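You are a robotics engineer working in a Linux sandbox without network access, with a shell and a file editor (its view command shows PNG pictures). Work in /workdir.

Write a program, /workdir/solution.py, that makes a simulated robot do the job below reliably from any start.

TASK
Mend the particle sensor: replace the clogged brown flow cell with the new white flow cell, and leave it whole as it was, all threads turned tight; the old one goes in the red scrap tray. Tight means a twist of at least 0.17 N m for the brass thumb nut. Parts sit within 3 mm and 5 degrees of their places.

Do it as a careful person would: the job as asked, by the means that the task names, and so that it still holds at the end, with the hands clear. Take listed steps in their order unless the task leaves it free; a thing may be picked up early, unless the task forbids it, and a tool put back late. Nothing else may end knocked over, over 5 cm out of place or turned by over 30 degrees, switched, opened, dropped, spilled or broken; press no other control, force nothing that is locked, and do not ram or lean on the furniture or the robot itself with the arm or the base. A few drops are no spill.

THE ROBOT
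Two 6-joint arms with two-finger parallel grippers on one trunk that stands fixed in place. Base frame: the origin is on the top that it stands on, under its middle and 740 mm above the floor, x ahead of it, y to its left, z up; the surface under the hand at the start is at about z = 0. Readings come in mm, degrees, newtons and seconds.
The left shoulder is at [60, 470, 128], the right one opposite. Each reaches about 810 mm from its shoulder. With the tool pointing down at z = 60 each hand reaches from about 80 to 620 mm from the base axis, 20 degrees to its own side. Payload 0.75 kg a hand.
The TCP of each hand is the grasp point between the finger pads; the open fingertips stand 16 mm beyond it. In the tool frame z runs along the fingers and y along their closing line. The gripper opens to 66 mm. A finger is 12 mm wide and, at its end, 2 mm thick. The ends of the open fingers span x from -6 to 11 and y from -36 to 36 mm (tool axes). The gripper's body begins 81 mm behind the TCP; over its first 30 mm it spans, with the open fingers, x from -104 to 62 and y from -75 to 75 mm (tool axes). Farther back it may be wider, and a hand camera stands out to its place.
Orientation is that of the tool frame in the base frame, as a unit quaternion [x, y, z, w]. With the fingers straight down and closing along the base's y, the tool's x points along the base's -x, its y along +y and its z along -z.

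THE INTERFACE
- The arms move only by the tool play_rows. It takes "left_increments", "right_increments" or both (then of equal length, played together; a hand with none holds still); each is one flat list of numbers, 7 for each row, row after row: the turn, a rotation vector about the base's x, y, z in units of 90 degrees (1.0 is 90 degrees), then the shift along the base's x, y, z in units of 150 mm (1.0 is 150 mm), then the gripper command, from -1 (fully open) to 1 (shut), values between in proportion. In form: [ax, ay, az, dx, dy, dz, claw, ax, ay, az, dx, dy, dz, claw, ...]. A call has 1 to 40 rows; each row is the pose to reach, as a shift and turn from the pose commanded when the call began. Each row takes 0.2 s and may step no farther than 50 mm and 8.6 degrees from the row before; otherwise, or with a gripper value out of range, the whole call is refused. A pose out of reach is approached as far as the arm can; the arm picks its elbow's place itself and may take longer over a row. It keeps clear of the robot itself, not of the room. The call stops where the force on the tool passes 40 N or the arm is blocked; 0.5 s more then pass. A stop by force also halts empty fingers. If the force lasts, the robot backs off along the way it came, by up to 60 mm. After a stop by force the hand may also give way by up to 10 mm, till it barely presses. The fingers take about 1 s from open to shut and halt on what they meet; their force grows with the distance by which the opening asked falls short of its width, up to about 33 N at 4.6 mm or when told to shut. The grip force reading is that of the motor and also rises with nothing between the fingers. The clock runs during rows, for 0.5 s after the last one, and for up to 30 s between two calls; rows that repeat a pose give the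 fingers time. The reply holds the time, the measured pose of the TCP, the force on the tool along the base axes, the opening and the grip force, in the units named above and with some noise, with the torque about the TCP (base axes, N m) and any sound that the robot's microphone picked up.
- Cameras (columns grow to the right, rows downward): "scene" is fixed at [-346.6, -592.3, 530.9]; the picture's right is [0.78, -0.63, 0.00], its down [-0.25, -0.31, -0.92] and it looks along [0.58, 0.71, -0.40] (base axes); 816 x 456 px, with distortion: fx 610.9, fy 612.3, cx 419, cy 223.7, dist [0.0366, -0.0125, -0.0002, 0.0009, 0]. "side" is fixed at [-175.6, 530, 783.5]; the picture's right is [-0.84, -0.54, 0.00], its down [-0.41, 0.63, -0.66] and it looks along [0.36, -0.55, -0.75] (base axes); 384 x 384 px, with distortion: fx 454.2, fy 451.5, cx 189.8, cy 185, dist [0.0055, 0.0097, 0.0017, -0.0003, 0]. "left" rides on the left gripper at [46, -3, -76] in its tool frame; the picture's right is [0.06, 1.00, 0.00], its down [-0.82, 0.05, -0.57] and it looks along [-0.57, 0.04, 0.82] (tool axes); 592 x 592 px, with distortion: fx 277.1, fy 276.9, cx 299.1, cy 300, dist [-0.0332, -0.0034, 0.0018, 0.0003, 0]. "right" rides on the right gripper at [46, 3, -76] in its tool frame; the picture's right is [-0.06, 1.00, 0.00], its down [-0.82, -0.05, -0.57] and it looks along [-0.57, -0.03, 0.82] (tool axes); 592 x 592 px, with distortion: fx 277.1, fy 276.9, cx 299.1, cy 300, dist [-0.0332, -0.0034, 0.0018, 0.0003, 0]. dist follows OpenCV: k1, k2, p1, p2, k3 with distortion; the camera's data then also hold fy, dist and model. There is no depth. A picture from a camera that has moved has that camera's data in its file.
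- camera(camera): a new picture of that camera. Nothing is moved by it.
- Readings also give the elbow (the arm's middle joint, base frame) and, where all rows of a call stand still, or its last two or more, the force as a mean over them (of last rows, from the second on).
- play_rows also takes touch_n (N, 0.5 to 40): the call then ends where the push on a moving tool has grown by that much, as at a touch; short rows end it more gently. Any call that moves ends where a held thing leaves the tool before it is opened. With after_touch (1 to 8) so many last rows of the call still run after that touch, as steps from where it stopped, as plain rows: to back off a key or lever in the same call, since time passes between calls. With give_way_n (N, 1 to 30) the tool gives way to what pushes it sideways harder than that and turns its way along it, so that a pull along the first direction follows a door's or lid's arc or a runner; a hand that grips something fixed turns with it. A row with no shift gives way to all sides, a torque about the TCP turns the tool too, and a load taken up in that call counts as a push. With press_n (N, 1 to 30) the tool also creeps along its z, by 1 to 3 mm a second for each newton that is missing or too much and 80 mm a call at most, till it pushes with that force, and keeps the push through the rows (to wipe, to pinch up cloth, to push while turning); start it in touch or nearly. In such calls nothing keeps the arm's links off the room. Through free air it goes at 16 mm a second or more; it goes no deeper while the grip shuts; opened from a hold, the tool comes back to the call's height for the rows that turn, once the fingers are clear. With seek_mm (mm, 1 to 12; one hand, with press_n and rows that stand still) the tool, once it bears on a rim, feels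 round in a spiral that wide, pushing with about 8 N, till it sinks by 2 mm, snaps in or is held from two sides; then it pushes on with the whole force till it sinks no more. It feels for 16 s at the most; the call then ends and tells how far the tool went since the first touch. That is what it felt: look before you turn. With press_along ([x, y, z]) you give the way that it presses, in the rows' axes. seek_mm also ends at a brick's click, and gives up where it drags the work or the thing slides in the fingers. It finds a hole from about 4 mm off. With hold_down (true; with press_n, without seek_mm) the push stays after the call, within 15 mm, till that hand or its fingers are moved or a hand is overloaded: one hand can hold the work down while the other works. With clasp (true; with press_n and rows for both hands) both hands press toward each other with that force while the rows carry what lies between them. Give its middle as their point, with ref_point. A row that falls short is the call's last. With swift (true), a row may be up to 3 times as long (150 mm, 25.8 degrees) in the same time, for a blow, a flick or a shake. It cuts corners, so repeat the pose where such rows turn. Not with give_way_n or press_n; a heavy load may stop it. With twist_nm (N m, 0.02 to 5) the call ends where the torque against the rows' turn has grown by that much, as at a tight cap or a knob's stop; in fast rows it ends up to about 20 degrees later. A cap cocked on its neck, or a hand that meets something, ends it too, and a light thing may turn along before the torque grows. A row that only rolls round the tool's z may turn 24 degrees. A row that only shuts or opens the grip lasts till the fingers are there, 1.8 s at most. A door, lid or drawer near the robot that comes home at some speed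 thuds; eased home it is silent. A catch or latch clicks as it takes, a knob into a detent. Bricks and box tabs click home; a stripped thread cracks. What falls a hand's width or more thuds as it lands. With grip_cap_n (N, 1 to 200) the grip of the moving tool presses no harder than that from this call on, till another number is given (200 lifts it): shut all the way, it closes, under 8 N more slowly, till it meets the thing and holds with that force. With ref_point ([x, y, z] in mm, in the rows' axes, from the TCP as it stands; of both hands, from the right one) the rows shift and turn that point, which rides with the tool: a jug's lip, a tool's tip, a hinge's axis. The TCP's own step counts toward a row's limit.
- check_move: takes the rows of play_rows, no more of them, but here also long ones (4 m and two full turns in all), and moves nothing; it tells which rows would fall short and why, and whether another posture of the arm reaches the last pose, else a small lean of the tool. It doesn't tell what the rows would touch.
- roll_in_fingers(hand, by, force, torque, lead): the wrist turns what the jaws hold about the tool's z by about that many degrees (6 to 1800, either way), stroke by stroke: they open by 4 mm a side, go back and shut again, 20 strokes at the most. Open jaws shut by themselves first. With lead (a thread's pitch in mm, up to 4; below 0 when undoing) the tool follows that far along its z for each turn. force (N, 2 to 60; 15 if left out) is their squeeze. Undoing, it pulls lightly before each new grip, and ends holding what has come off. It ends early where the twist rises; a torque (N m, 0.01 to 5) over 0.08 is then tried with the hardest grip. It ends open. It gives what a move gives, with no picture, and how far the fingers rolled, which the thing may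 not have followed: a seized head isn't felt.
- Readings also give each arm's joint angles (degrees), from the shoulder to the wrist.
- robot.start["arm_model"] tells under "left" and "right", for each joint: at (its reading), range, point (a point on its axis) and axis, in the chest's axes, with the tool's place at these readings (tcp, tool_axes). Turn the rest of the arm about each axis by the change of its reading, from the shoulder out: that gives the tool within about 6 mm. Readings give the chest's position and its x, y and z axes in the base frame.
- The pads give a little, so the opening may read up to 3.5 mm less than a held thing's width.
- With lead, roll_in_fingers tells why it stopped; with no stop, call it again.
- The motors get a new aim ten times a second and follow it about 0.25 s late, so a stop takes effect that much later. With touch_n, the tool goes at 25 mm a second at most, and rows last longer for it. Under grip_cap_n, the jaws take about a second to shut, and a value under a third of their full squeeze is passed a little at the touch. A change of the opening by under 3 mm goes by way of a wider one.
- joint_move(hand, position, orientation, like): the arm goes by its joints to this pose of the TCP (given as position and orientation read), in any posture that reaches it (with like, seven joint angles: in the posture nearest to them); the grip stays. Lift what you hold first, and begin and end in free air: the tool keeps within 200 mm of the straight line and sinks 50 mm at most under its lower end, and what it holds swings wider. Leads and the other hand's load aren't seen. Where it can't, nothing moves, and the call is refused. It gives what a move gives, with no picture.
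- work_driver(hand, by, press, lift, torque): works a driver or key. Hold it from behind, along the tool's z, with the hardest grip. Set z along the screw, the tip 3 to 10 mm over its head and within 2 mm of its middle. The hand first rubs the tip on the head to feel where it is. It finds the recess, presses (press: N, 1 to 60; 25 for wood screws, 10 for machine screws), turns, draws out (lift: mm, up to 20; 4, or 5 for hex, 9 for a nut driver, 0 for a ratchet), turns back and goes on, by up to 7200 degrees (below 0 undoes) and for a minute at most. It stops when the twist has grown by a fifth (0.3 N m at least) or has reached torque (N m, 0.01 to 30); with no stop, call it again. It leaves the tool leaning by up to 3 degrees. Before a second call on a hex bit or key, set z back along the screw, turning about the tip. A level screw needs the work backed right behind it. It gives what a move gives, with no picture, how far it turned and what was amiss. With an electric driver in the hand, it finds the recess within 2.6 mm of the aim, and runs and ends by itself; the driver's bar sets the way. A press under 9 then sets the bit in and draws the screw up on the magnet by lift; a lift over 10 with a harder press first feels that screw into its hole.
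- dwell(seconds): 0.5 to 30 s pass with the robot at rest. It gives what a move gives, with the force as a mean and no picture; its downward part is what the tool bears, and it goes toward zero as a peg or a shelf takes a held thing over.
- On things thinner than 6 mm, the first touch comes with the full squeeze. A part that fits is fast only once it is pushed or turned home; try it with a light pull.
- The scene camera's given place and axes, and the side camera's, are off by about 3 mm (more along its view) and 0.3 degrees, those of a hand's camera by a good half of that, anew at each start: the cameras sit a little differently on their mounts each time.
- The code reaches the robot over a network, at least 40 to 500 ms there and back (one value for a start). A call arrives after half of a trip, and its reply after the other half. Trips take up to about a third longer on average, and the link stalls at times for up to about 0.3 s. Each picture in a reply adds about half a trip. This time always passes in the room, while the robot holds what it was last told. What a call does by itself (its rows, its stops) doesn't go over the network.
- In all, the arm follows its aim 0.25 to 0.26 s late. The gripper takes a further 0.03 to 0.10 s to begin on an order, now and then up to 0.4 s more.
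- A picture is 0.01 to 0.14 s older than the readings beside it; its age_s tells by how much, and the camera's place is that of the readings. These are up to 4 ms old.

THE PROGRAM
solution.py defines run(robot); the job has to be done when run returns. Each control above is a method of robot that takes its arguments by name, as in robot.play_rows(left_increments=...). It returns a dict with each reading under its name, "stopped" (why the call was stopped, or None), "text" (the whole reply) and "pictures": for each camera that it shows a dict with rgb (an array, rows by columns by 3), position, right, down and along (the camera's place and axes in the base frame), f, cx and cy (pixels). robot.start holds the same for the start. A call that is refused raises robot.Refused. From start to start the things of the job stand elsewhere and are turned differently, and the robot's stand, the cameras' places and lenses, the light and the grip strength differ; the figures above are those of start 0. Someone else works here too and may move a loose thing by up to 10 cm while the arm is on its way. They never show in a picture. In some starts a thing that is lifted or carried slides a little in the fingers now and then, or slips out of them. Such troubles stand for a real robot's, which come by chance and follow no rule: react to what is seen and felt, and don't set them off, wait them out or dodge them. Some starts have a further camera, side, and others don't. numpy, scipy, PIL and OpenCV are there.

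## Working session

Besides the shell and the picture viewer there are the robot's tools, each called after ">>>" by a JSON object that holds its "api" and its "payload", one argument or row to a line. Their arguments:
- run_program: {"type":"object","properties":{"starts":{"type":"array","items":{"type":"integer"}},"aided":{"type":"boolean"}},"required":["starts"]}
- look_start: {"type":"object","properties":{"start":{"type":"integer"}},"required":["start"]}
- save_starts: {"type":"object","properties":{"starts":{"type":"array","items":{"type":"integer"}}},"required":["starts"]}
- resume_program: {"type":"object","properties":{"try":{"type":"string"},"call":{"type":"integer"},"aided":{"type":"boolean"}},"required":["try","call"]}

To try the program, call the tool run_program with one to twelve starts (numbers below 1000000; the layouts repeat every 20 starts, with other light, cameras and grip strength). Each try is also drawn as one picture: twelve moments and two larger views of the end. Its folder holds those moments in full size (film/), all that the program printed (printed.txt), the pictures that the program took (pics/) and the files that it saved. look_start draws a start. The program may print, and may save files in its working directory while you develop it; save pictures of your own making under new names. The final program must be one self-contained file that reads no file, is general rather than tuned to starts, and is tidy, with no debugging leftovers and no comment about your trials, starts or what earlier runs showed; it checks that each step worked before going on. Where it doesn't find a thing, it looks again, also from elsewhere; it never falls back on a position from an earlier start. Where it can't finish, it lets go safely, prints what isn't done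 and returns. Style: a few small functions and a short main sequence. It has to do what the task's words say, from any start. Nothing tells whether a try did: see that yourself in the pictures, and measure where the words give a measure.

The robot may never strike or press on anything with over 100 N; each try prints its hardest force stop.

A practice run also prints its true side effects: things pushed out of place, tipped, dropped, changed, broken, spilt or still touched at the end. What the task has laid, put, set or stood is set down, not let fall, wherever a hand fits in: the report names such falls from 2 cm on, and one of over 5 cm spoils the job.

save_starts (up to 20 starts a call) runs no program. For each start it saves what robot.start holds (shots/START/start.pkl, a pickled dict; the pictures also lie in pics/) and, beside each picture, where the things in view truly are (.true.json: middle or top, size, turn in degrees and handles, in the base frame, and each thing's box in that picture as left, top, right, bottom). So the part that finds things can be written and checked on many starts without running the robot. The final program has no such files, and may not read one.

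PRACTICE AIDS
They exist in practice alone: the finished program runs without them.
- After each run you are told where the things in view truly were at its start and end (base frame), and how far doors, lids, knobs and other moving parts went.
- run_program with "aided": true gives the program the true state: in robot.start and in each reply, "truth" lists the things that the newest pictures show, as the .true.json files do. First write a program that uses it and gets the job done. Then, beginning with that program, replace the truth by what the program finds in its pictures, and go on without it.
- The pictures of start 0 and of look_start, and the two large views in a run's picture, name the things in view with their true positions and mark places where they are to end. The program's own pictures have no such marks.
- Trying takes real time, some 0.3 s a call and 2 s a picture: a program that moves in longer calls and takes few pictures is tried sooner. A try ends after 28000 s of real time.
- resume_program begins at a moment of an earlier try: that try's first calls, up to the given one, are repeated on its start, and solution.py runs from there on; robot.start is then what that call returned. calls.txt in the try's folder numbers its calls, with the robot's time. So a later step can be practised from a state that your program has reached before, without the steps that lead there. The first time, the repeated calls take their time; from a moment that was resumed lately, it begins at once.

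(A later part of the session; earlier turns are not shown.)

```bash
cd /workdir; ls; wc -l *.py head.txt trace.txt; cat build.py; cat head.txt; cat vis.py
```

```text
__pycache__
arm.py
build.py
dev.py
e1.py
exp0.py
head.txt
job.py
kin.py
lk.py
mont.py
old
pics
resume.json
runs
shots
solution.py
start0
summ.py
sv.py
t1.py
t10.py
t11.py
t12.py
t13.py
t14.py
t15.py
t16.py
t17.py
t2.py
t3.py
t4.py
t5.py
t6.py
t7.py
t8.py
t9.py
things.py
trace.txt
v
vis.py
xp.py
   232 arm.py
    10 build.py
    95 dev.py
    37 e1.py
    29 exp0.py
   578 job.py
    74 kin.py
    19 lk.py
    16 mont.py
  1382 solution.py
    22 summ.py
    14 sv.py
    28 t1.py
     7 t10.py
    23 t11.py
    26 t12.py
    10 t13.py
    10 t14.py
    23 t15.py
    18 t16.py
     9 t17.py
    13 t2.py
    28 t3.py
    33 t4.py
    36 t5.py
    13 t6.py
    41 t7.py
    18 t8.py
    30 t9.py
   149 things.py
   257 vis.py
   106 xp.py
     8 head.txt
   102 trace.txt
  3496 total
"""python3 build.py [dev] : joins the modules into solution.py"""
import re,sys
body=[]
for m in ('vis','kin','arm','things','job'):
    body.append(re.sub(r'^(from|import) .*\n','',open(f'/workdir/{m}.py').read(),flags=re.M).strip('\n'))
head=open('/workdir/head.txt').read()
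s=head+'\n\n'+'\n\n\n'.join(body)+'\n'
if len(sys.argv)>1: s+='\n'+open('/workdir/trace.txt').read()
open('/workdir/solution.py','w').write(s)
compile(s,'solution.py','exec'); print(len(s.split('\n')),'lines')
"""Replace the particle sensor's flow cell."""
import copy
import itertools

import cv2
import numpy as np
from scipy.optimize import least_squares
from scipy.spatial.transform import Rotation as Rot
import numpy as np
import cv2
from scipy.spatial.transform import Rotation as Rot


def frame(p=(0, 0, 0), turn=(0, 0, 0)):
    """4x4 pose from a position (mm) and a rotation vector (degrees)."""
    T = np.eye(4)
    T[:3, :3] = Rot.from_rotvec(turn, degrees=True).as_matrix()
    T[:3, 3] = p
    return T


def inv(T):
    U = np.eye(4)
    U[:3, :3] = T[:3, :3].T
    U[:3, 3] = -U[:3, :3] @ T[:3, 3]
    return U


def apply(T, X):
    return np.asarray(X, float) @ T[:3, :3].T + T[:3, 3]


def nudged(T, d):
    """T shifted by d[:3] and turned by d[3:] about its own origin, in the outer axes."""
    U = frame(T[:3, 3] + d[:3], d[3:])
    U[:3, :3] = U[:3, :3] @ T[:3, :3]
    return U


def moved(T, shift):
    return frame(shift) @ T


def gap_between(A, B):
    """The nudge that takes pose B to pose A."""
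    return np.r_[A[:3, 3] - B[:3, 3], Rot.from_matrix(A[:3, :3] @ B[:3, :3].T).as_rotvec(degrees=True)]


def lattice(*axes):
    return np.stack(np.meshgrid(*axes, indexing="ij"), -1).reshape(-1, len(axes)).astype(float)


class Box:
    def __init__(self, x, y, z, weight=1.0):
        self.lo, self.hi = np.array([x, y, z], float).T
        self.weight = weight

    def edges(self, eye, step):
        """Points, directions and weights of the edges that face the eye."""
        out, ends = [], (self.lo, self.hi)
        for a in range(3):
            b, c = (a + 1) % 3, (a + 2) % 3
            for i in (0, 1):
                for j in (0, 1):
                    over = [(eye[b] - ends[i][b]) * (2 * i - 1), (eye[c] - ends[j][c]) * (2 * j - 1)]
                    if max(over) <= 0:
                        continue
                    n = max(2, int((self.hi[a] - self.lo[a]) / step))
                    P = np.zeros((n, 3))
                    P[:, a] = np.linspace(self.lo[a], self.hi[a], 2 * n + 1)[1::2]
                    P[:, b], P[:, c] = ends[i][b], ends[j][c]
                    far2 = ((P - eye) ** 2).sum(1)
                    widths = [over[0] * (self.hi[c] - self.lo[c]) / far2, over[1] * (self.hi[b] - self.lo[b]) / far2]
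                    thin = np.zeros(n, bool)
                    for w in widths:
                        thin |= (w > 0) & (w < 0.011)
                    crease = min(over) > 0
                    w = np.where(thin, 0.0 if crease else 0.4, 0.6 if crease else 1.0)
                    out.append(np.c_[P, np.tile(np.eye(3)[a], (n, 1)), w * self.weight])
        return np.vstack(out) if out else np.zeros((0, 7))

    def hides(self, eye, X):
        D = X - eye
        D[np.abs(D) < 1e-9] = 1e-9
        t0, t1 = (self.lo + 0.15 - eye) / D, (self.hi - 0.15 - eye) / D
        near, far = np.minimum(t0, t1).max(1), np.maximum(t0, t1).min(1)
        return (near < far) & (near < 1) & (far > 0)


class Rod:
    """Upright cylinder; of no height, it is a ring drawn on a surface."""

    def __init__(self, x, y, radius, z, weight=1.0):
        self.c, self.r, self.z, self.weight = np.array([x, y], float), radius, z, weight
        self.lo, self.hi = np.r_[self.c - radius, z[0]], np.r_[self.c + radius, z[1]]

    def edges(self, eye, step):
        n = max(12, int(2 * np.pi * self.r / step))
        a = np.arange(n) * 2 * np.pi / n
        u = np.c_[np.cos(a), np.sin(a)]
        ring, along = self.c + self.r * u, np.c_[-u[:, 1], u[:, 0], np.zeros(n)]
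        front = ((eye[:2] - ring) * u).sum(1) > 0
        z0, z1 = self.z
        top, foot = (z1, z0) if eye[2] > z1 else (z0, z1)
        out = [np.c_[ring, np.full(n, top), along, np.full(n, self.weight)]]
        d = eye[:2] - self.c
        if z1 > z0 and np.hypot(*d) > self.r:
            out.append(np.c_[ring, np.full(n, foot), along, np.full(n, 0.5 * self.weight)][front])
            zs = np.arange(z0 + step / 2, z1, step)
            for side in (-1, 1):
                b = np.arctan2(d[1], d[0]) + side * np.arccos(self.r / np.hypot(*d))
                p = self.c + self.r * np.array([np.cos(b), np.sin(b)])
                out.append(np.c_[np.tile(p, (len(zs), 1)), zs, np.tile([0, 0, 1, self.weight], (len(zs), 1))])
        return np.vstack(out)

    def hides(self, eye, X):
        if self.z[1] <= self.z[0]:
            return np.zeros(len(X), bool)
        D = X - eye
        D[np.abs(D) < 1e-9] = 1e-9
        t0, t1 = (self.z[0] + 0.15 - eye[2]) / D[:, 2], (self.z[1] - 0.15 - eye[2]) / D[:, 2]
        near, far = np.clip(np.minimum(t0, t1), 0, 1), np.clip(np.maximum(t0, t1), 0, 1)
        o = eye[:2] - self.c
        t = np.clip(-(D[:, :2] @ o) / (D[:, :2] ** 2).sum(1), near, far)
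        return (near < far) & (np.linalg.norm(o + t[:, None] * D[:, :2], axis=1) < self.r - 0.15)


class View:
    """A picture with its camera's pose and the pixels that the fingers leave free."""

    def __init__(self, pic):
        self.rgb = np.asarray(pic["rgb"])
        self.img = cv2.GaussianBlur(self.rgb.astype(np.float32) ** 2 / 255, (0, 0), 0.6)
        self.f = np.array([pic["f"], pic.get("fy", pic["f"])], float)
        self.c = np.array([pic["cx"], pic["cy"]], float)
        self.dist = np.array(pic.get("dist", np.zeros(5)), float)
        self.T = frame(pic["position"])
        self.T[:3, :3] = Rot.from_matrix(np.array([pic["right"], pic["down"], pic["along"]]).T).as_matrix()
        self.free = np.ones(self.rgb.shape[:2], np.uint8)

    def project(self, X):
        Y = (np.atleast_2d(X) - self.T[:3, 3]) @ self.T[:3, :3]
        x, y = (Y[:, :2] / np.maximum(Y[:, 2:], 1e-3)).T
        k1, k2, p1, p2, k3 = self.dist
        r2 = np.minimum(x * x + y * y, 3.5)
        g = 1 + r2 * (k1 + r2 * (k2 + r2 * k3))
        xy = np.clip(x * y, -2, 2)
        uv = np.c_[x * g + 2 * p1 * xy + p2 * (r2 + 2 * np.minimum(x * x, r2)),
                   y * g + 2 * p2 * xy + p1 * (r2 + 2 * np.minimum(y * y, r2))]
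        return np.clip(uv * self.f + self.c, -5e3, 5e3)

    def rays(self, uv):
        K = np.array([[self.f[0], 0, self.c[0]], [0, self.f[1], self.c[1]], [0, 0, 1]])
        n = cv2.undistortPoints(np.array(uv, float).reshape(-1, 1, 2), K, self.dist).reshape(-1, 2)
        return np.c_[n, np.ones(len(n))] @ self.T[:3, :3].T

    def on_level(self, uv, z):
        d = self.rays(uv)
        return self.T[:3, 3] + d * ((z - self.T[2, 3]) / d[:, 2])[:, None]

    def sees(self, uv, margin=3):
        h, w = self.free.shape
        ok = (uv >= margin).all(1) & (uv[:, 0] < w - 1 - margin) & (uv[:, 1] < h - 1 - margin)
        ok[ok] = self.free[np.rint(uv[ok, 1]).astype(int), np.rint(uv[ok, 0]).astype(int)] > 0
        return ok

    def sample(self, uv):
        uv = np.asarray(uv, np.float32)
        return cv2.remap(self.img, uv[..., 0], uv[..., 1], cv2.INTER_CUBIC, borderMode=cv2.BORDER_REPLICATE)


def visible_edges(view, shape, T, others=(), pixels=4.0):
    """Edge samples (point, direction, weight; in the shape's frame) that the view can see."""
    eye = apply(inv(T), view.T[:3, 3])
    step = pixels * np.linalg.norm(eye - np.clip(eye, [-30, -30, 0], [30, 30, 60])) / view.f[0]
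    E = np.vstack([s.edges(eye, step) for s in shape])
    E = E[(E[:, 6] > 0) & view.sees(view.project(apply(T, E[:, :3])))]
    for solids, U in [(shape, T), *others]:
        back = inv(U)
        for s in solids:
            E = E[~s.hides(apply(back, view.T[:3, 3]), apply(back @ T, E[:, :3]))]
    return E


def edge_pixels(view, E, T):
    """Where the samples fall in the picture, and the normals of their edges there."""
    uv = view.project(apply(T, E[:, :3]))
    t = view.project(apply(T, E[:, :3] + 0.2 * E[:, 3:6])) - uv
    t /= np.linalg.norm(t, axis=1, keepdims=True) + 1e-9
    return uv, np.c_[-t[:, 1], t[:, 0]]


def find_edges(view, uv, normal, reach, least=5.0):
    """For each sample, the offset along its normal of the likeliest colour step, and its strength."""
    s = np.arange(-reach - 1.5, reach + 1.6, 0.5)
    along = np.c_[normal[:, 1], -normal[:, 0]]
    line = uv[:, None] + s[None, :, None] * normal[:, None]
    profile = sum(view.sample(line + k * along[:, None]) for k in (-1.2, 0, 1.2)) / 3
    g = np.linalg.norm(profile[:, 2:] - profile[:, :-2], axis=2)
    s = s[2:-2]
    a, b, c = g[:, :-2], g[:, 1:-1], g[:, 2:]
    score = np.where((b >= a) & (b > c) & (b > least), np.sqrt(b) * np.exp(-0.7 * (s / reach) ** 2), 0)
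    i, k = np.arange(len(uv)), score.argmax(1)
    a, b, c = a[i, k], b[i, k], c[i, k]
    return s[k] + 0.25 * (a - c) / np.minimum(a - 2 * b + c, -1e-6), np.where(score[i, k] > 0, b, 0)


def fit_pose(view, shape, T, spread, others=(), reaches=(6, 4, 2.5, 2), prior=None):
    """Lay the shape's edges on the picture's, from pose T on. spread: doubt about the prior (6 sigmas or a
    covariance). Gives the pose, the share of edges found, and the covariance."""
    spread = np.asarray(spread, float)
    firm = np.linalg.inv(np.diag(spread ** 2) if spread.ndim == 1 else spread)
    prior = T if prior is None else prior
    for reach in reaches:
        E = visible_edges(view, shape, T, others)
        if len(E) < 12:
            return T, 0.0, np.linalg.inv(firm)
        uv, normal = edge_pixels(view, E, T)
        off, strength = find_edges(view, uv, normal, reach)
        goal = uv + off[:, None] * normal
        trust = E[:, 6] * np.minimum(strength / 25, 1)
        J = np.stack([((view.project(apply(nudged(T, 0.01 * d), E[:, :3])) - uv) * normal).sum(1) / 0.01
                      for d in np.eye(6)], 1)
        for width in np.linspace(0.5 * reach, 0.25 * reach, 5):
            miss = ((goal - view.project(apply(T, E[:, :3]))) * normal).sum(1)
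            w = trust / (1 + (miss / width) ** 2) ** 2
            H = J.T @ (J * w[:, None]) + firm
            T = nudged(T, np.linalg.solve(H, J.T @ (w * miss) + firm @ gap_between(prior, T)))
    found = (strength > 0) & (np.abs(miss) < 1.0)
    return T, float(E[found, 6].sum() / E[:, 6].sum()), np.linalg.inv(H)


def edge_maps(view):
    """How strong an edge lies near each pixel, for eight directions of its normal."""
    if not hasattr(view, "maps"):
        gx, gy = (cv2.Sobel(view.img, cv2.CV_32F, i, 1 - i, scale=1 / 8) for i in (1, 0))
        xx, xy, yy = (gx * gx).sum(2), (gx * gy).sum(2), (gy * gy).sum(2)
        size, angle = np.sqrt(xx + yy), 0.5 * np.arctan2(2 * xy, xx - yy)
        size = np.clip((size - 3) / 12, 0, 1) * view.free
        view.maps = np.stack([cv2.GaussianBlur(size * np.cos(angle - k * np.pi / 8) ** 16, (0, 0), 1.3)
                              for k in range(8)])
    return view.maps


def search_pose(view, shape, guesses, pixels, others=(), keep=4):
    """The best poses among the guesses, each slid across the picture by up to so many pixels."""
    maps, found = edge_maps(view), []
    h, w = maps.shape[1:]
    slide = np.arange(-pixels, pixels + 1, 2)
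    for T in guesses:
        E = visible_edges(view, shape, T, others, pixels=7)
        if len(E) < 8:
            continue
        uv, normal = edge_pixels(view, E, T)
        k = np.rint(np.arctan2(normal[:, 1], normal[:, 0]) * 8 / np.pi).astype(int) % 8
        u, v = (np.clip(np.rint(uv[:, i, None]).astype(int) + slide, 0, n - 1) for i, n in ((0, w), (1, h)))
        score = np.tensordot(E[:, 6], maps[k[:, None, None], v[:, :, None], u[:, None, :]], 1) / E[:, 6].sum()
        j, i = np.unravel_index(score.argmax(), score.shape)
        found.append((score[j, i], T, uv.mean(0), np.array([slide[i], slide[j]])))
    poses = []
    for _, T, middle, shift in sorted(found, key=lambda f: -f[0])[:keep]:
        a, b = (d / np.linalg.norm(d) for d in view.rays([middle, middle + shift]))
        swing = frame(view.T[:3, 3], np.degrees(np.cross(a, b))) @ frame(-view.T[:3, 3])
        poses.append(swing @ T)
    return poses
```

```bash
cd /workdir; cat kin.py arm.py
```

```text
from vis import *
USED = [0, 1, 3, 4, 5, 6]


class Chain:
    """Kinematics of one arm, from the model that the robot hands over."""

    def __init__(self, model, chest):
        self.at = np.array(model["at"])[USED]
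        self.points = np.array(model["point"])[USED] + chest
        self.axes = np.array(model["axis"])[USED]
        self.axes /= np.linalg.norm(self.axes, axis=1, keepdims=True)
        self.limits = np.array(model["range"])[USED]
        self.home = frame(np.array(model["tcp"]) + chest)
        self.home[:3, :3] = Rot.from_matrix(np.array(model["tool_axes"]).T).as_matrix()
        self.spin = np.sign(self.axes[5] @ self.home[:3, 2])

    def solve(self, q):
        """Tool pose, Jacobian (per degree) and joint places at the angles q."""
        turns = Rot.from_rotvec(self.axes * (q - self.at)[:, None], degrees=True).as_matrix()
        T, axes, points = np.eye(4), np.zeros((6, 3)), np.zeros((6, 3))
        for i in range(6):
            axes[i], points[i] = T[:3, :3] @ self.axes[i], apply(T, self.points[i])
            step = np.eye(4)
            step[:3, :3], step[:3, 3] = turns[i], self.points[i] - turns[i] @ self.points[i]
            T = T @ step
        T = T @ self.home
        return T, np.r_[np.radians(np.cross(axes, T[:3, 3] - points).T), axes.T], points

    def pose(self, q):
        return self.solve(q)[0]

    def angles(self, T, q):
        """Joint angles in the posture of q that give the pose T, or None."""
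        x = self.pose(q)[:3, :3].T @ T[:3, 0]
        q = q + np.r_[np.zeros(5), self.spin * np.degrees(np.arctan2(x[1], x[0]))]
        for _ in range(25):
            now, J, _ = self.solve(q)
            miss = gap_between(T, now)
            if np.abs(miss).max() < 0.01:
                return np.r_[q[:5], (q[5] + 180) % 360 - 180]
            step = np.linalg.solve(J.T @ J + 1e-4 * np.eye(6), J.T @ miss)
            q = q + step / max(1, np.abs(step).max() / 20)
        return None

    def margin(self, q):
        """Degrees left to the nearest end of a joint's range."""
        return min((q - self.limits[:, 0]).min(), (self.limits[:, 1] - q).min())

    def load(self, q):
        """Gravity's pull on each joint, in N m, for rough link masses."""
        T, J, points = self.solve(q)
        weights = [(1, (points[1] + points[2]) / 2, 0.8), (2, (points[2] + points[4]) / 2, 0.7),
                   (5, apply(T, [-10, 0, -115]), 0.75)]
        out = np.zeros(6)
        for last, place, kg in weights:
            arm = np.cross(place - points[:last + 1], [0, 0, -9.81e-3 * kg])
            out[:last + 1] += (arm * J[3:, :last + 1].T).sum(1)
        return out


def read_pose(reply, hand):
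    T = frame(reply[hand + "_position"])
    T[:3, :3] = Rot.from_quat(reply[hand + "_orientation"]).as_matrix()
    return T


def read_angles(chain, reply, hand):
    """The joint readings, sharpened by the finer reading of the tool's place."""
    q = np.array(reply[hand + "_joint angles"], float)[USED]
    T, J, _ = chain.solve(q)
    w = 1 / np.array([0.1] * 3 + [0.06] * 3) ** 2
    return q + np.linalg.solve(J.T @ (J * w[:, None]) + np.eye(6) / 0.04 ** 2,
                               J.T @ (w * gap_between(read_pose(reply, hand), T)))
from kin import *
from scipy.optimize import least_squares

OPEN = 66.0
FINGER = np.array([(6.6, 0, 18.6), (6.6, 2, 18.9), (19.6, 19.75, -36), (30, 19.75, -50.8), (30, 80, -50.8),
                   (-23.5, 80, -66.7), (-23.5, 9, -66.7), (-31, 8, -51), (-3.5, 0, 18.5)])


class Trouble(Exception):
    """A step didn't work out."""


def downward(p, yaw=0.0, lean=0.0):
    """Tool pose with the fingers down; at yaw 0 they close along y and the camera looks toward x.
    With a lean, the fingers point toward where the camera looks."""
    return frame(p, (0, 0, yaw)) @ frame(turn=(0, 180 - lean, 0))


def heading(T):
    """The yaw of a tool or a thing."""
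    return np.degrees(np.arctan2(-T[0, 1], T[1, 1]))


class Arm:
    """One arm, steered by true poses in the sensor's frame.

    Its errors are learnt from pictures of the sensor: six joint offsets, three joints' sag under load,
    the camera's seat on the hand, and the sensor's pose in the base frame."""

    DOUBT = np.r_[[2.5] * 6, 0.1, 0.3, 0.1, [1.7] * 3, [0.25] * 3, 60, 60, 0.5, 0.05, 0.05, 5.0]

    def __init__(self, robot, hand):
        start = robot.start
        self.robot, self.hand, self.side = robot, hand, 1 if hand == "left" else -1
        self.chain = Chain(start["arm_model"][hand], np.array(start["chest position"]))
        self.mount = inv(self.chain.home) @ View(start["pictures"][hand]).T
        self.usual = 0.2 * np.eye(21)[7]
        self.errors = self.usual.copy()
        self.sightings, self.lag, self.opening = [], np.zeros((2, 6)), OPEN
        self.part = self.hold = self.bench = self.stop = None
        self.busy = False
        self.take(start)
        self.aim = self.chain.pose(self.q)

    def take(self, reply):
        self.reply = reply
        self.q = read_angles(self.chain, reply, self.hand)
        self.gap = reply[self.hand + "_finger_gap"]

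    def base(self, errors=None):
        """The base frame, as seen from the sensor."""
        errors = self.errors if errors is None else errors
        return inv(frame(errors[15:18], errors[18:]))

    def bend(self, load, errors):
        d = errors[:6].copy()
        d[[1, 2, 4]] += errors[6:9] * load[[1, 2, 4]]
        return d

    def tool(self, q=None):
        """Where the tool truly is at these joint readings."""
        q = self.q if q is None else q
        return self.base() @ self.chain.pose(q + self.bend(self.chain.load(q), self.errors))

    def eye(self):
        """The camera's pose in the tool's frame."""
        return nudged(self.mount, self.errors[9:15])

    def readings_for(self, T, q=None):
        """The joint readings at which the tool truly has this pose, or None if it is out of reach."""
        true = self.chain.angles(inv(self.base()) @ T, self.chain.at if q is None else q)
        if true is None:
            return None
        q = true - self.bend(self.chain.load(true - self.errors[:6]), self.errors)
        return q if min(self.chain.margin(q), self.chain.margin(true)) > 0 else None

    def effort(self, T):
        """What a pose costs the arm: little with the elbow bent and the wrist unwound, and inf at a joint's end."""
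        near = np.linalg.norm(T[:3, 3] - apply(self.base(), self.chain.points[1])) < 720
        q = self.readings_for(T) if near else None
        if q is None or self.chain.margin(q) < 4 or q[2] < 20 or abs(q[5]) > 160:
            return np.inf
        return max(0, 55 - q[2]) / 15 + abs(q[5]) / 400

    def expect(self, T):
        """Take the sensor to stand at T, as this arm has reckoned so far."""
        T = inv(self.base()) @ T
        self.usual[[15, 16, 20]] = self.errors[[15, 16, 20]] = *T[:2, 3], heading(T)

    def sighted(self, view, T, cov):
        """Learn from a picture in which the sensor seemed to lie at T."""
        view.T = inv(T) @ view.T
        lever = np.eye(6)
        lever[:3, 3:] = -np.radians(np.cross(np.eye(3), (view.T @ inv(self.eye()))[:3, 3]))
        cov = lever @ cov @ lever.T + np.diag([0.3] * 3 + [0.07] * 3) ** 2
        self.sightings.append((view.q, self.chain.load(view.q), view.T, np.linalg.inv(np.linalg.cholesky(cov))))

        def misses(errors):
            base, unmount = self.base(errors), inv(nudged(self.mount, errors[9:15]))
            return np.concatenate([(errors - self.usual) / self.DOUBT] + [
                weight @ gap_between(camera @ unmount, base @ self.chain.pose(q + self.bend(load, errors)))
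                for q, load, camera, weight in self.sightings])
        self.errors = least_squares(misses, self.errors, loss="soft_l1", f_scale=2, x_scale=self.DOUBT,
                                    max_nfev=12 if len(self.sightings) < 7 else 3).x

    def look(self):
        view = View(self.robot.camera(camera=self.hand)["pictures"][self.hand])
        view.q = self.q
        self.place_view(view)
        for side in (-1, 1):
            corners = (FINGER + [0, self.gap / 2, 0]) * [1, side, 1]
            outline = np.vstack([np.linspace(a, b, 8) for a, b in zip(corners, np.roll(corners, -1, 0))])
            uv = np.rint(view.project(apply(self.tool(), outline))).astype(np.int32)
            cv2.fillPoly(view.free, [uv], 0)
            cv2.polylines(view.free, [uv], True, 0, 9)
        return view

    def place_view(self, view):
        view.T = self.tool(view.q) @ self.eye()
        return view

    def trail(self, q, way=0):
        """How far each joint's command has to lead it to move it that way (-1, 1) or to leave it at rest (0)."""
        load = abs(self.chain.load(q)[1])
        middle = np.array([0, -0.17 * load, -0.5, 0, 0, 0]) + self.lag[0]
        return middle + way * (np.array([0.2, 0.14 * load, 0.33, 0.13, 0.17, 0.17]) + self.lag[1])

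    def play(self, aims, **options):
        """Command these poses, one for each row. False if the call was stopped."""
        for first in range(0, len(aims), 40):
            rows = []
            for T in aims[first:first + 40]:
                d = gap_between(T, self.aim)
                rows += [*d[3:] / 90, *d[:3] / 150, 1 - 2 * self.opening / OPEN]
            self.take(self.robot.play_rows(**{self.hand + "_increments": [float(r) for r in rows]}, **options))
            self.aim = T
            self.stop = self.reply["stopped"]
            if self.stop:
                self.settle()
            if self.part and self.gap < self.part.width - 5:
                raise Trouble(f"the {self.part.name} slipped from the fingers")
            if self.stop:
                return False
        return True

    def path(self, goal, step):
        """Joint readings along the straight way to a pose, eased at both ends."""
        end, here = self.readings_for(goal, self.q), self.tool()[:3, 3]
        if end is None:
            raise Trouble(f"the {self.hand} arm can't reach {goal[:3, 3].round()}")
        coarse = [self.chain.pose(q) for q in np.linspace(self.q, end, 7)]
        turn = 6 * max(np.linalg.norm(gap_between(A, B)[3:]) for A, B in zip(coarse, coarse[1:]))
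        n = int(np.ceil(1.57 * max(np.linalg.norm(goal[:3, 3] - here) / step, turn / min(7.5, step), 0.1)))
        out = []
        for t in (1 - np.cos(np.linspace(0, np.pi, n + 1)[1:])) / 2:
            q = self.q + t * (end - self.q)
            T = self.tool(q)
            T[:3, 3] = here + t * (goal[:3, 3] - here)
            straight = self.readings_for(T, q)
            out.append(q if straight is None else straight)
        return out

    def follow(self, path, free=True, least=0.03, **options):
        """Lead the joints along a path. In free air, learn from where they end and take the strain off."""
        at, way, aims = self.q, np.zeros(6), [self.aim]
        for q in path:
            moves = np.abs(q - at) > least
            way, at = np.where(moves, np.sign(q - at), way), np.where(moves, q, at)
            d = gap_between(self.chain.pose(at + self.trail(q, way)), aims[-1])
            n = int(max(np.linalg.norm(d[:3]) / 48, np.linalg.norm(d[3:]) / 8.3)) + 1
            aims += [nudged(aims[-1], d * (k + 1) / n) for k in range(n)]
        done = self.play(aims[1:] + aims[-1:] * 3 + [self.chain.pose(at + self.trail(at))] * free, **options)
        if done and free and np.abs(at - self.q).max() < 1.5:
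            short = np.clip(at - self.q, -0.4, 0.4) * np.abs(way)
            self.lag += [0.45 * short, 0.35 * short * way]
            self.lag[1] = np.clip(self.lag[1], -0.1, 0.3)
        return done

    def off(self, goal):
        return np.abs(gap_between(goal, self.tool()) * [1, 1, 0.4, 1, 1, 1.5]).max()

    def go(self, goal, step=35.0, within=None):
        """Move through free air; with within, go on correcting till that near (mm, degrees)."""
        path = self.path(goal, step)
        done = self.follow(path)
        for _ in range(6 if within else 0):
            if not done or self.off(goal) < within:
                break
            done = self.follow(path[-1:], least=np.array([0.04, 0.15, 0.06, 0.08, 0.08, 0.12]))
        if not done or self.off(goal) > 10:
            raise Trouble(f"the {self.hand} arm didn't get to {goal[:3, 3].round()}: {self.stop}")

    def draw(self, mm):
        """Go straight up, in short steps so that a part that catches isn't wrenched."""
        start = self.tool()
        for rise in np.linspace(0, mm, int(mm / 7) + 2)[1:]:
            self.follow(self.path(moved(start, (0, 0, rise)), 35)[-1:], free=False)
            if start[2, 3] + rise - self.tool()[2, 3] > 9:
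                self.relax()
                raise Trouble(f"the {self.hand} hand is held back")

    def relax(self):
        """Stop pushing."""
        self.play([self.chain.pose(self.q + self.trail(self.q))] * 2)

    def seek(self):
        """Feel round for the hole that the held part rests beside."""
        lower = self.chain.pose(self.readings_for(moved(self.tool(), (0, 0, -10)), self.q))
        down = (lower - self.chain.pose(self.q))[:3, 3]
        self.relax()
        if self.play([self.aim] * 2, press_n=8, seek_mm=3, press_along=(down / np.linalg.norm(down)).tolist()):
            self.settle()

    def settle(self):
        """Command the present pose afresh."""
        self.aim = self.chain.pose(self.q + self.trail(self.q))
        self.take(self.robot.joint_move(hand=self.hand, position=self.aim[:3, 3].tolist(),
                                        orientation=Rot.from_matrix(self.aim[:3, :3]).as_quat().tolist(),
                                        like=np.insert(self.q, 2, 0).tolist()))

    def grip(self, opening):
        self.opening = opening
        self.play([self.aim] * 2)

    def wound(self):
        """The wrist's angle, clockwise as seen from behind the fingers."""
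        return self.q[5] * self.chain.spin

    def roll(self, degrees, step=23.5, **options):
        n = int(abs(degrees) / step) + 1
        aims = [self.aim @ frame(turn=(0, 0, degrees * k / n)) for k in range(1, n + 1)]
        return self.play(aims + aims[-1:], **options)
```

```bash
cd /workdir; cat things.py; cat trace.txt
```

```text
from arm import *

# Ranges of log(red / green) and log(blue / green), measured against the bench's own tint.
COLOURS = {"blue": ((-3, -0.14), (0.2, 3)), "red": ((0.6, 4), (-1.2, 0.3)), "white": ((0.045, 0.18), (-0.25, -0.06)),
           "brass": ((0.14, 0.55), (-4, -0.45)), "brown": ((0.2, 0.6), (-1.3, -0.22))}


def tints(rgb):
    """Per pixel: log(red / green), log(blue / green) and log brightness."""
    logs = np.log(cv2.GaussianBlur(rgb.astype(np.float32), (0, 0), 0.8) + 8)
    return np.dstack([logs[..., 0] - logs[..., 1], logs[..., 2] - logs[..., 1], logs.max(2)])


def bench_tint(view):
    """The commonest pale tint in the half of a picture that looks down."""
    pixels = tints(view.rgb[:260:4, ::4]).reshape(-1, 3)
    return np.median(pixels[(np.abs(pixels[:, :2]).max(1) < 0.25) & (pixels[:, 2] > 4.3)], 0)


class Thing:
    """Something on the bench. Its frame lies in the middle of its foot; face is the pose and the half sizes
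    of the side by which it is recognised, and yaws are the ways it is looked for."""

    def __init__(self, name, shape, colour=None, face=None, pose=None, yaws=(0,)):
        self.name, self.shape, self.colour, self.face, self.pose, self.yaws = name, shape, colour, face, pose, yaws
        self.outline = np.vstack([lattice(*np.linspace(s.lo, s.hi, 3).T) for s in shape])

    def distance(self, X):
        """From each point to the thing."""
        Y = apply(inv(self.pose), X)
        return np.min([np.linalg.norm(Y - np.clip(Y, s.lo, s.hi), axis=-1) for s in self.shape], 0)

    def probes(self):
        """Points on its face, and points round about it."""
        T, half = self.face[0], np.array(self.face[1], float)
        inner, outer = half - np.minimum(0.5 * half, 10), half + 12
        steps = [np.linspace(-1, 1, 2 + int(np.sqrt(h) / 2)) for h in half]
        on, about = lattice(*steps, [0]), lattice(*(np.linspace(-1, 1, len(s) + 1) for s in steps), [0])
        about = about[np.abs(about).max(1) > 0.99]
        return apply(T, on * np.r_[inner, 0]), apply(T, about * np.r_[outer, 0])


def colour_votes(view, colour, others):
    """Per pixel: 1 where the colour shows, 0 where another does, and -1 where the fingers, the robot or
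    other known things are in the way."""
    a, b, light = np.moveaxis(tints(view.rgb) - view.bench, 2, 0)
    (a0, a1), (b0, b1) = COLOURS[colour]
    match = (a > a0) & (a < a1) & (b > b0) & (b < b1) & (light > -1.3)
    free = view.free * (match | (light > -1))
    for other in others:
        X = apply(other.pose, other.outline)
        X = X[(X - view.T[:3, 3]) @ view.T[:3, 2] > 5]
        if len(X) > 2:
            cv2.fillConvexPoly(free, cv2.convexHull(np.rint(view.project(X)).astype(np.int32)), 0)
    return np.pad(np.where(free > 0, match, -1).astype(np.int8), 1, constant_values=-1)


def likeness(thing, views, maps, spots):
    """For each spot (x, y, yaw): how far the thing's colour covers its face there and not the surroundings."""
    inner, outer = thing.probes()
    points, n = np.vstack([inner, outer]), len(inner)
    flat = (points[:, :2] @ [1, 1j]) * np.exp(1j * np.radians(spots[:, 2:])) + spots[:, :2] @ [[1], [1j]]
    X = np.stack([flat.real, flat.imag, np.broadcast_to(points[:, 2], flat.shape)], -1).reshape(-1, 3)
    hits = votes = 0
    for view, colours in zip(views, maps):
        u, v = np.clip(np.rint(view.project(X)).astype(int) + 1, 0, np.array(colours.shape[::-1]) - 1).T
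        seen = colours[v, u].reshape(flat.shape)
        hits, votes = hits + (seen > 0), votes + (seen >= 0)
    return hits[:, :n].sum(1) / (votes[:, :n].sum(1) + n / 4) - hits[:, n:].sum(1) / (votes[:, n:].sum(1) + 1)


def scan(thing, views, others, area):
    """Likely poses of a thing in an area (x0, x1, y0, y1), going by its colour; the best comes first."""
    half = np.array(thing.face[1], float)
    step, turn = 2 * np.sqrt(half.min()), thing.yaws[1] - thing.yaws[0] if len(thing.yaws) > 1 else 0
    spots = lattice(np.arange(*area[:2], step), np.arange(*area[2:], step), thing.yaws)
    finer = lattice(*(np.unique(np.linspace(-s, s, 7)) for s in (step, step, turn)))
    maps = [colour_votes(view, thing.colour, others) for view in views]
    score = likeness(thing, views, maps, spots)
    for _ in range(4):
        spot = spots[score.argmax()]
        for scale in (3, 2, 1, 1) if half.min() > 100 else (1, 0.5):
            near = spot + scale * finer
            fine = likeness(thing, views, maps, near)
            spot = near[fine.argmax()]
        if fine.max() < 0.35:
            return
        x, y, yaw = spot
        yield frame((x, y, 0), (0, 0, yaw))
        score[np.hypot(spots[:, 0] - x, spots[:, 1] - y) < half.max() + 12] = -1


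def flat_face(z, half):
    return frame((0, 0, z)), half


def on_bench(T, z, eye=None, middle=0.0):
    """The pose stood upright with its foot at height z; given an eye, slid along the line of sight for that."""
    p = apply(T, (0, 0, middle))
    if eye is not None:
        p = eye + (p - eye) * (z + middle - eye[2]) / (p[2] - eye[2])
    return frame((*p[:2], z), (0, 0, heading(T)))


class Part(Thing):
    """A thing that gets handled: gripped across its x, so far above its foot. It meets its guides
    when it is entry above its seat."""

    def __init__(self, name, shape, colour, grip_height, entry, seat, symmetry=360):
        half = shape[0].hi
        super().__init__(name, shape, colour, flat_face(half[2], half[:2]), seat,
                         np.arange(0, 180, 15) if half[1] > 2 * half[0] else [0])
        self.grip_height, self.entry, self.seat, self.symmetry = grip_height, entry, seat, symmetry
        self.width, self.round = 2 * half[0], isinstance(shape[0], Rod)
        self.opening = min(OPEN, self.width + 18)
        self.held, self.strokes = None, 7

    def holds(self):
        """Tool poses in the part's frame to grip it by, each with a cost."""
        ways = [(yaw, 0) for yaw in range(0, 360, 45)] if self.round else lattice((90, -90), (0, 20, -20))
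        return [(abs(lean) / 12, downward((0, 0, self.grip_height), yaw, lean)) for yaw, lean in ways]

    def alike(self, T):
        return [T @ frame(turn=(0, 0, yaw)) for yaw in range(0, 360, self.symmetry)]

    def seated(self):
        return np.hypot(*(self.pose - self.seat)[:2, 3]) < 8


def on_sensor(T):
    return T is not None and (np.abs(T[:2, 3]) < (30, 95)).all()


PLINTH = [Box((-54.1, 54.1), (-119.2, 119.2), (0, 8)), Box((-31.65, 31.65), (-95.6, 95.6), (8, 30))]
CLOSED = PLINTH + [Box((-27.8, 27.8), (-90, 90), (30, 88))] + [
    rod for y in (-74, 74) for rod in (Rod(0, y, 11.6, (88, 102.7), 0.1), Rod(0, y, 3.5, (102.7, 102.7), 0.5))]
OPENED = PLINTH + [solid for s in (-1, 1) for solid in (
    Box((-13.64, 13.64), sorted((s * 19.4, s * 41.55)), (54.1, 54.2)),
    Rod(0, s * 30, 2.45, (54.2, 80), 0.3), Rod(0, s * 74, 2.8, (34, 96), 0.2))]
HOOD = [Box((-27.9, 27.9), (-90, 90), (0, 58))] + [Rod(0, y, 4, (58, 58)) for y in (-74, 74)]
BAR = [Box((-13.85, 13.85), (-40.85, 40.85), (0, 10.3))] + [
    Rod(0, y, radius, (10.3, 10.3)) for y, radius in ((-30, 3.07), (0, 4.3), (30, 3.07))]
CELL = [Box((-9.75, 9.75), (-11.77, 11.77), (0, 50.1)), Rod(0, 0, 3, (50.1, 62), 0.5)]
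NUT = [Rod(0, 0, 12.1, (1, 14)), Rod(0, 0, 11.4, (15, 15)), Rod(0, 0, 3.5, (15, 15))]
TRAY = [Box((-50, 50), (-65, 65), (0, 28))]
LEAFLET = [Box((0.51 * z, 193), (-210, 210), (z, z + 26.5)) for z in np.arange(0, 265, 26.5)]
LEAFLET_FACE = frame((67.4, 0, 132.3), (0, -63, 0)), (148.5, 210)
MAST = [Box((-55, 55), (-55, 55), (0, 120)), Box((-90, 15), (-25, 25), (120, 300))]
ARM_FOOT = [Box((-200, 110), (-110, 110), (0, 25)), Box((-180, 75), (-75, 75), (25, 200))]
# ---- development tracing ----
import sys, time, pickle, traceback, functools
np.set_printoptions(precision=1, suppress=True, linewidth=250)
class _D: tr=[]; depth=0; n=0; clock=0; bench=None; truth={}; S=None
class _Robot:
    def __init__(s,r): s.r=r; s.start=r.start; s.Refused=r.Refused
    def __getattr__(s,k):
        f=getattr(s.r,k)
        def g(**a):
            r=f(**a); _D.n+=1; _D.clock=r.get('clock',_D.clock); _D.last=r
            if _D.clock>1500: raise SystemError('dev clock cap')
            if 'truth' in r and k=='camera': _D.tr.append((_D.n,r['truth']))
            if r.get('heard') or r.get('stopped'): _log('!!',r.get('heard',''),(r.get('stopped') or '')[:110])
            for l in r.get('text','').split('\n'):
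                if 'out of reach' in l or 'short' in l: _log('!!',l[:200])
            return r
        return g
def _log(*a): print(f'{_D.n:4d} {_D.clock:5.0f} '+' '*_D.depth+' '.join(_f(x) for x in a),file=_D.out)
def _f(x):
    if isinstance(x,np.ndarray): return (str(gap_between(x,np.eye(4))) if x.shape==(4,4) and x[2,2]>0 else f'tool{x[:3,3]}y{heading(x):.0f}' if x.shape==(4,4) else str(x) if x.size<22 else '..').replace('  ',' ').replace('  ',' ').replace('[ ','[')
    if isinstance(x,Arm): return x.hand[0].upper()
    if isinstance(x,Thing): return x.name.split()[0]
    if isinstance(x,(float,np.floating)): return f'{x:.2f}'
    if isinstance(x,tuple): return '('+' '.join(_f(y) for y in x)+')'
    if isinstance(x,(Bench,View,list)): return ''
    return getattr(x,'__name__',str(x))
def _true(part):
    out=[]
    for t in _D.last.get('truth',[]):
        if part.name in t['name'] and 'centre' in t and _D.S is not None: out.append(f"T{(np.array(t['centre'][:2])-_D.S).tolist()}z{t['foot_top_z'][0]}y{t['yaw']+90}t{t['tilt']}".replace('.0',''))
    return ' '.join(out)
def _wrap(owner,name,before=None,after=None):
    f=owner[name] if isinstance(owner,dict) else getattr(owner,name)
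    @functools.wraps(f)
    def g(*a,**k):
        if before: _log(name,*before(*a,**k)); _D.depth+=1
        try: r=f(*a,**k)
        except Trouble as e:
            if not hasattr(e,'told'): e.told=1; _log('TROUBLE in',name,str(e))
            raise
        finally:
            if before: _D.depth-=1
        if after: _log(name+':',*after(r,*a,**k))
        return r
    owner.__setitem__(name,g) if isinstance(owner,dict) else setattr(owner,name,g)
_G=globals(); _F=lambda a:(np.array(a.reply[a.hand+'_ft_force']),)
_args=lambda *a,**k:a
for _n in ('set_down','scrap','insert','fasten','unscrew','screw_on','free_hands','let_go','square_up'): _wrap(_G,_n,_args)
def _checkpoint(bench,part,*a):
    for v in ():pass
    pickle.dump((_D.n,_D.S,_state(bench)),open(f'state{_D.n}.pkl','wb')); return (part,*a,'cpu',time.process_time())
def _state(b):
    return ([{k:v for k,v in a.__dict__.items() if k not in('robot','reply','chain','part')} for a in b.arms],[t.pose for t in b.things])
_wrap(_G,'move',_checkpoint)
_wrap(_G,'plan',after=lambda r,*a,**k:(r and (r[0],r[1],f'lean{np.degrees(np.arccos(-r[1][2,2])):.0f}',r[2]),))
_wrap(_G,'lower',after=lambda r,a,*x,**k:(r,a.tool()@a.part.held,*_F(a),_true(a.part)))
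_wrap(_G,'comes_off',after=lambda r,a:(r,a.tool(),*_F(a)))
_wrap(_G,'tighten',after=lambda r,a,i:(r,i,a.wound(),twist(a)))
_wrap(_G,'regrip',after=lambda r,a,n,t,w:(float(t),a.tool(),a.gap))
_wrap(Arm,'seek',after=lambda r,a:(a.tool()@a.part.held,*_F(a),_true(a.part)))
_wrap(Arm,'draw',after=lambda r,a,mm:(a.tool(),*_F(a)))
_wrap(Arm,'go',after=lambda r,a,T,**k:(a,T,'off',gap_between(a.tool(),T),k.get('within') or ''))
_wrap(Arm,'sighted',after=lambda r,a,v,T,c:(a,T,_D.share))
_wrap(Bench,'spot_sensor',after=lambda r,b,a,v:(r,a.errors[15:]))
_wrap(Bench,'calibrate',after=lambda r,b,a:(a.errors,))
_wrap(Bench,'recognise',after=lambda r,b,v,p,*a,**k:(p,*r))
_wrap(Bench,'detect',after=lambda r,b,t,*a:(r,t,t.pose,_true(t)))
_wrap(Bench,'check',after=lambda r,b,a,p,**k:(r,p,p.pose,_D.share,_true(p)))
_wrap(Bench,'regard',after=lambda r,b,a:(gap_between(a.part.held@a.hold,np.eye(4)),a.part.pose,np.array(_D.shares[-4:])*100,a.gap,_true(a.part)))
_wrap(Bench,'pinpoint',after=lambda r,b,a,p:(p.pose,_D.share,a.gap,_true(p)))
_wrap(_G,'start_thread',after=lambda r,*a:(r,))
_wrap(Bench,'survey',after=lambda r,b:(b.leaflet.pose,b.tray.pose,b.new.pose))
_wrap(Bench,'find',_args)
_fit=fit_pose; _D.shares=[]
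def fit_pose(*a,**k):
    r=_fit(*a,**k); _D.share=r[1]; _D.shares.append(r[1]); return r
_look=Arm.look
def _lk(a):
    v=_look(a); _D.views.append((_D.n,a.hand,v.q,v.T.copy(),a.eye(),a.gap)); return v
Arm.look=_lk; _D.views=[]
_run=run
_follow=Arm.follow; _D.fol=[]
def _fw(a,path,free=True,**k):
    q0,lag,aim=a.q.copy(),a.lag.copy(),a.aim.copy(); r=_follow(a,path,free,**k)
    _D.fol.append((_D.n,a.hand,q0,np.array(path),free,k,lag,aim,a.aim.copy(),a.q.copy(),r,a.reply[a.hand+'_ft_force'])); return r
Arm.follow=_fw
def _resume(robot):
    import json
    cfg=json.load(open('/workdir/resume.json')); r=_Robot(robot); now=r.start
    r.start=pickle.load(open(f"/workdir/runs/{cfg['run']}/start.pkl",'rb'))
    b=Bench(r); _D.n,_D.S,(arms,poses)=pickle.load(open(f"/workdir/runs/{cfg['run']}/state{cfg['call']}.pkl",'rb'))
    b.things+=[Thing("arm",ARM_FOOT),Thing("arm",ARM_FOOT),Thing("mast",MAST)]; b.sensor.shape=OPENED
    for a,d in zip(b.arms,arms): a.__dict__.update(d); a.take(now) if 'left_joint angles' in now else None
    for t,p in zip(b.things,poses): t.pose=p
    exec(open('/workdir/'+cfg['code']).read(),_G); experiment(r,b)
def run(robot):
    _D.out=open('log.txt','w',1); _D.last=robot.start; pickle.dump(robot.start,open('start.pkl','wb'))
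    for t in robot.start.get('truth',[]):
        if 'hood' in t['name']: _D.S=np.array(t['centre'][:2])
    try: _run(_Robot(robot)) if robot.start.get('clock',0)<1 else _resume(robot)
    except BaseException: traceback.print_exc(file=_D.out); raise
    finally: _log('END cpu',time.process_time()); pickle.dump(_D.views,open('looks.pkl','wb')); pickle.dump(_D.fol,open('fol.pkl','wb')); pickle.dump((_D.S,_D.tr),open('truth.pkl','wb'))
```

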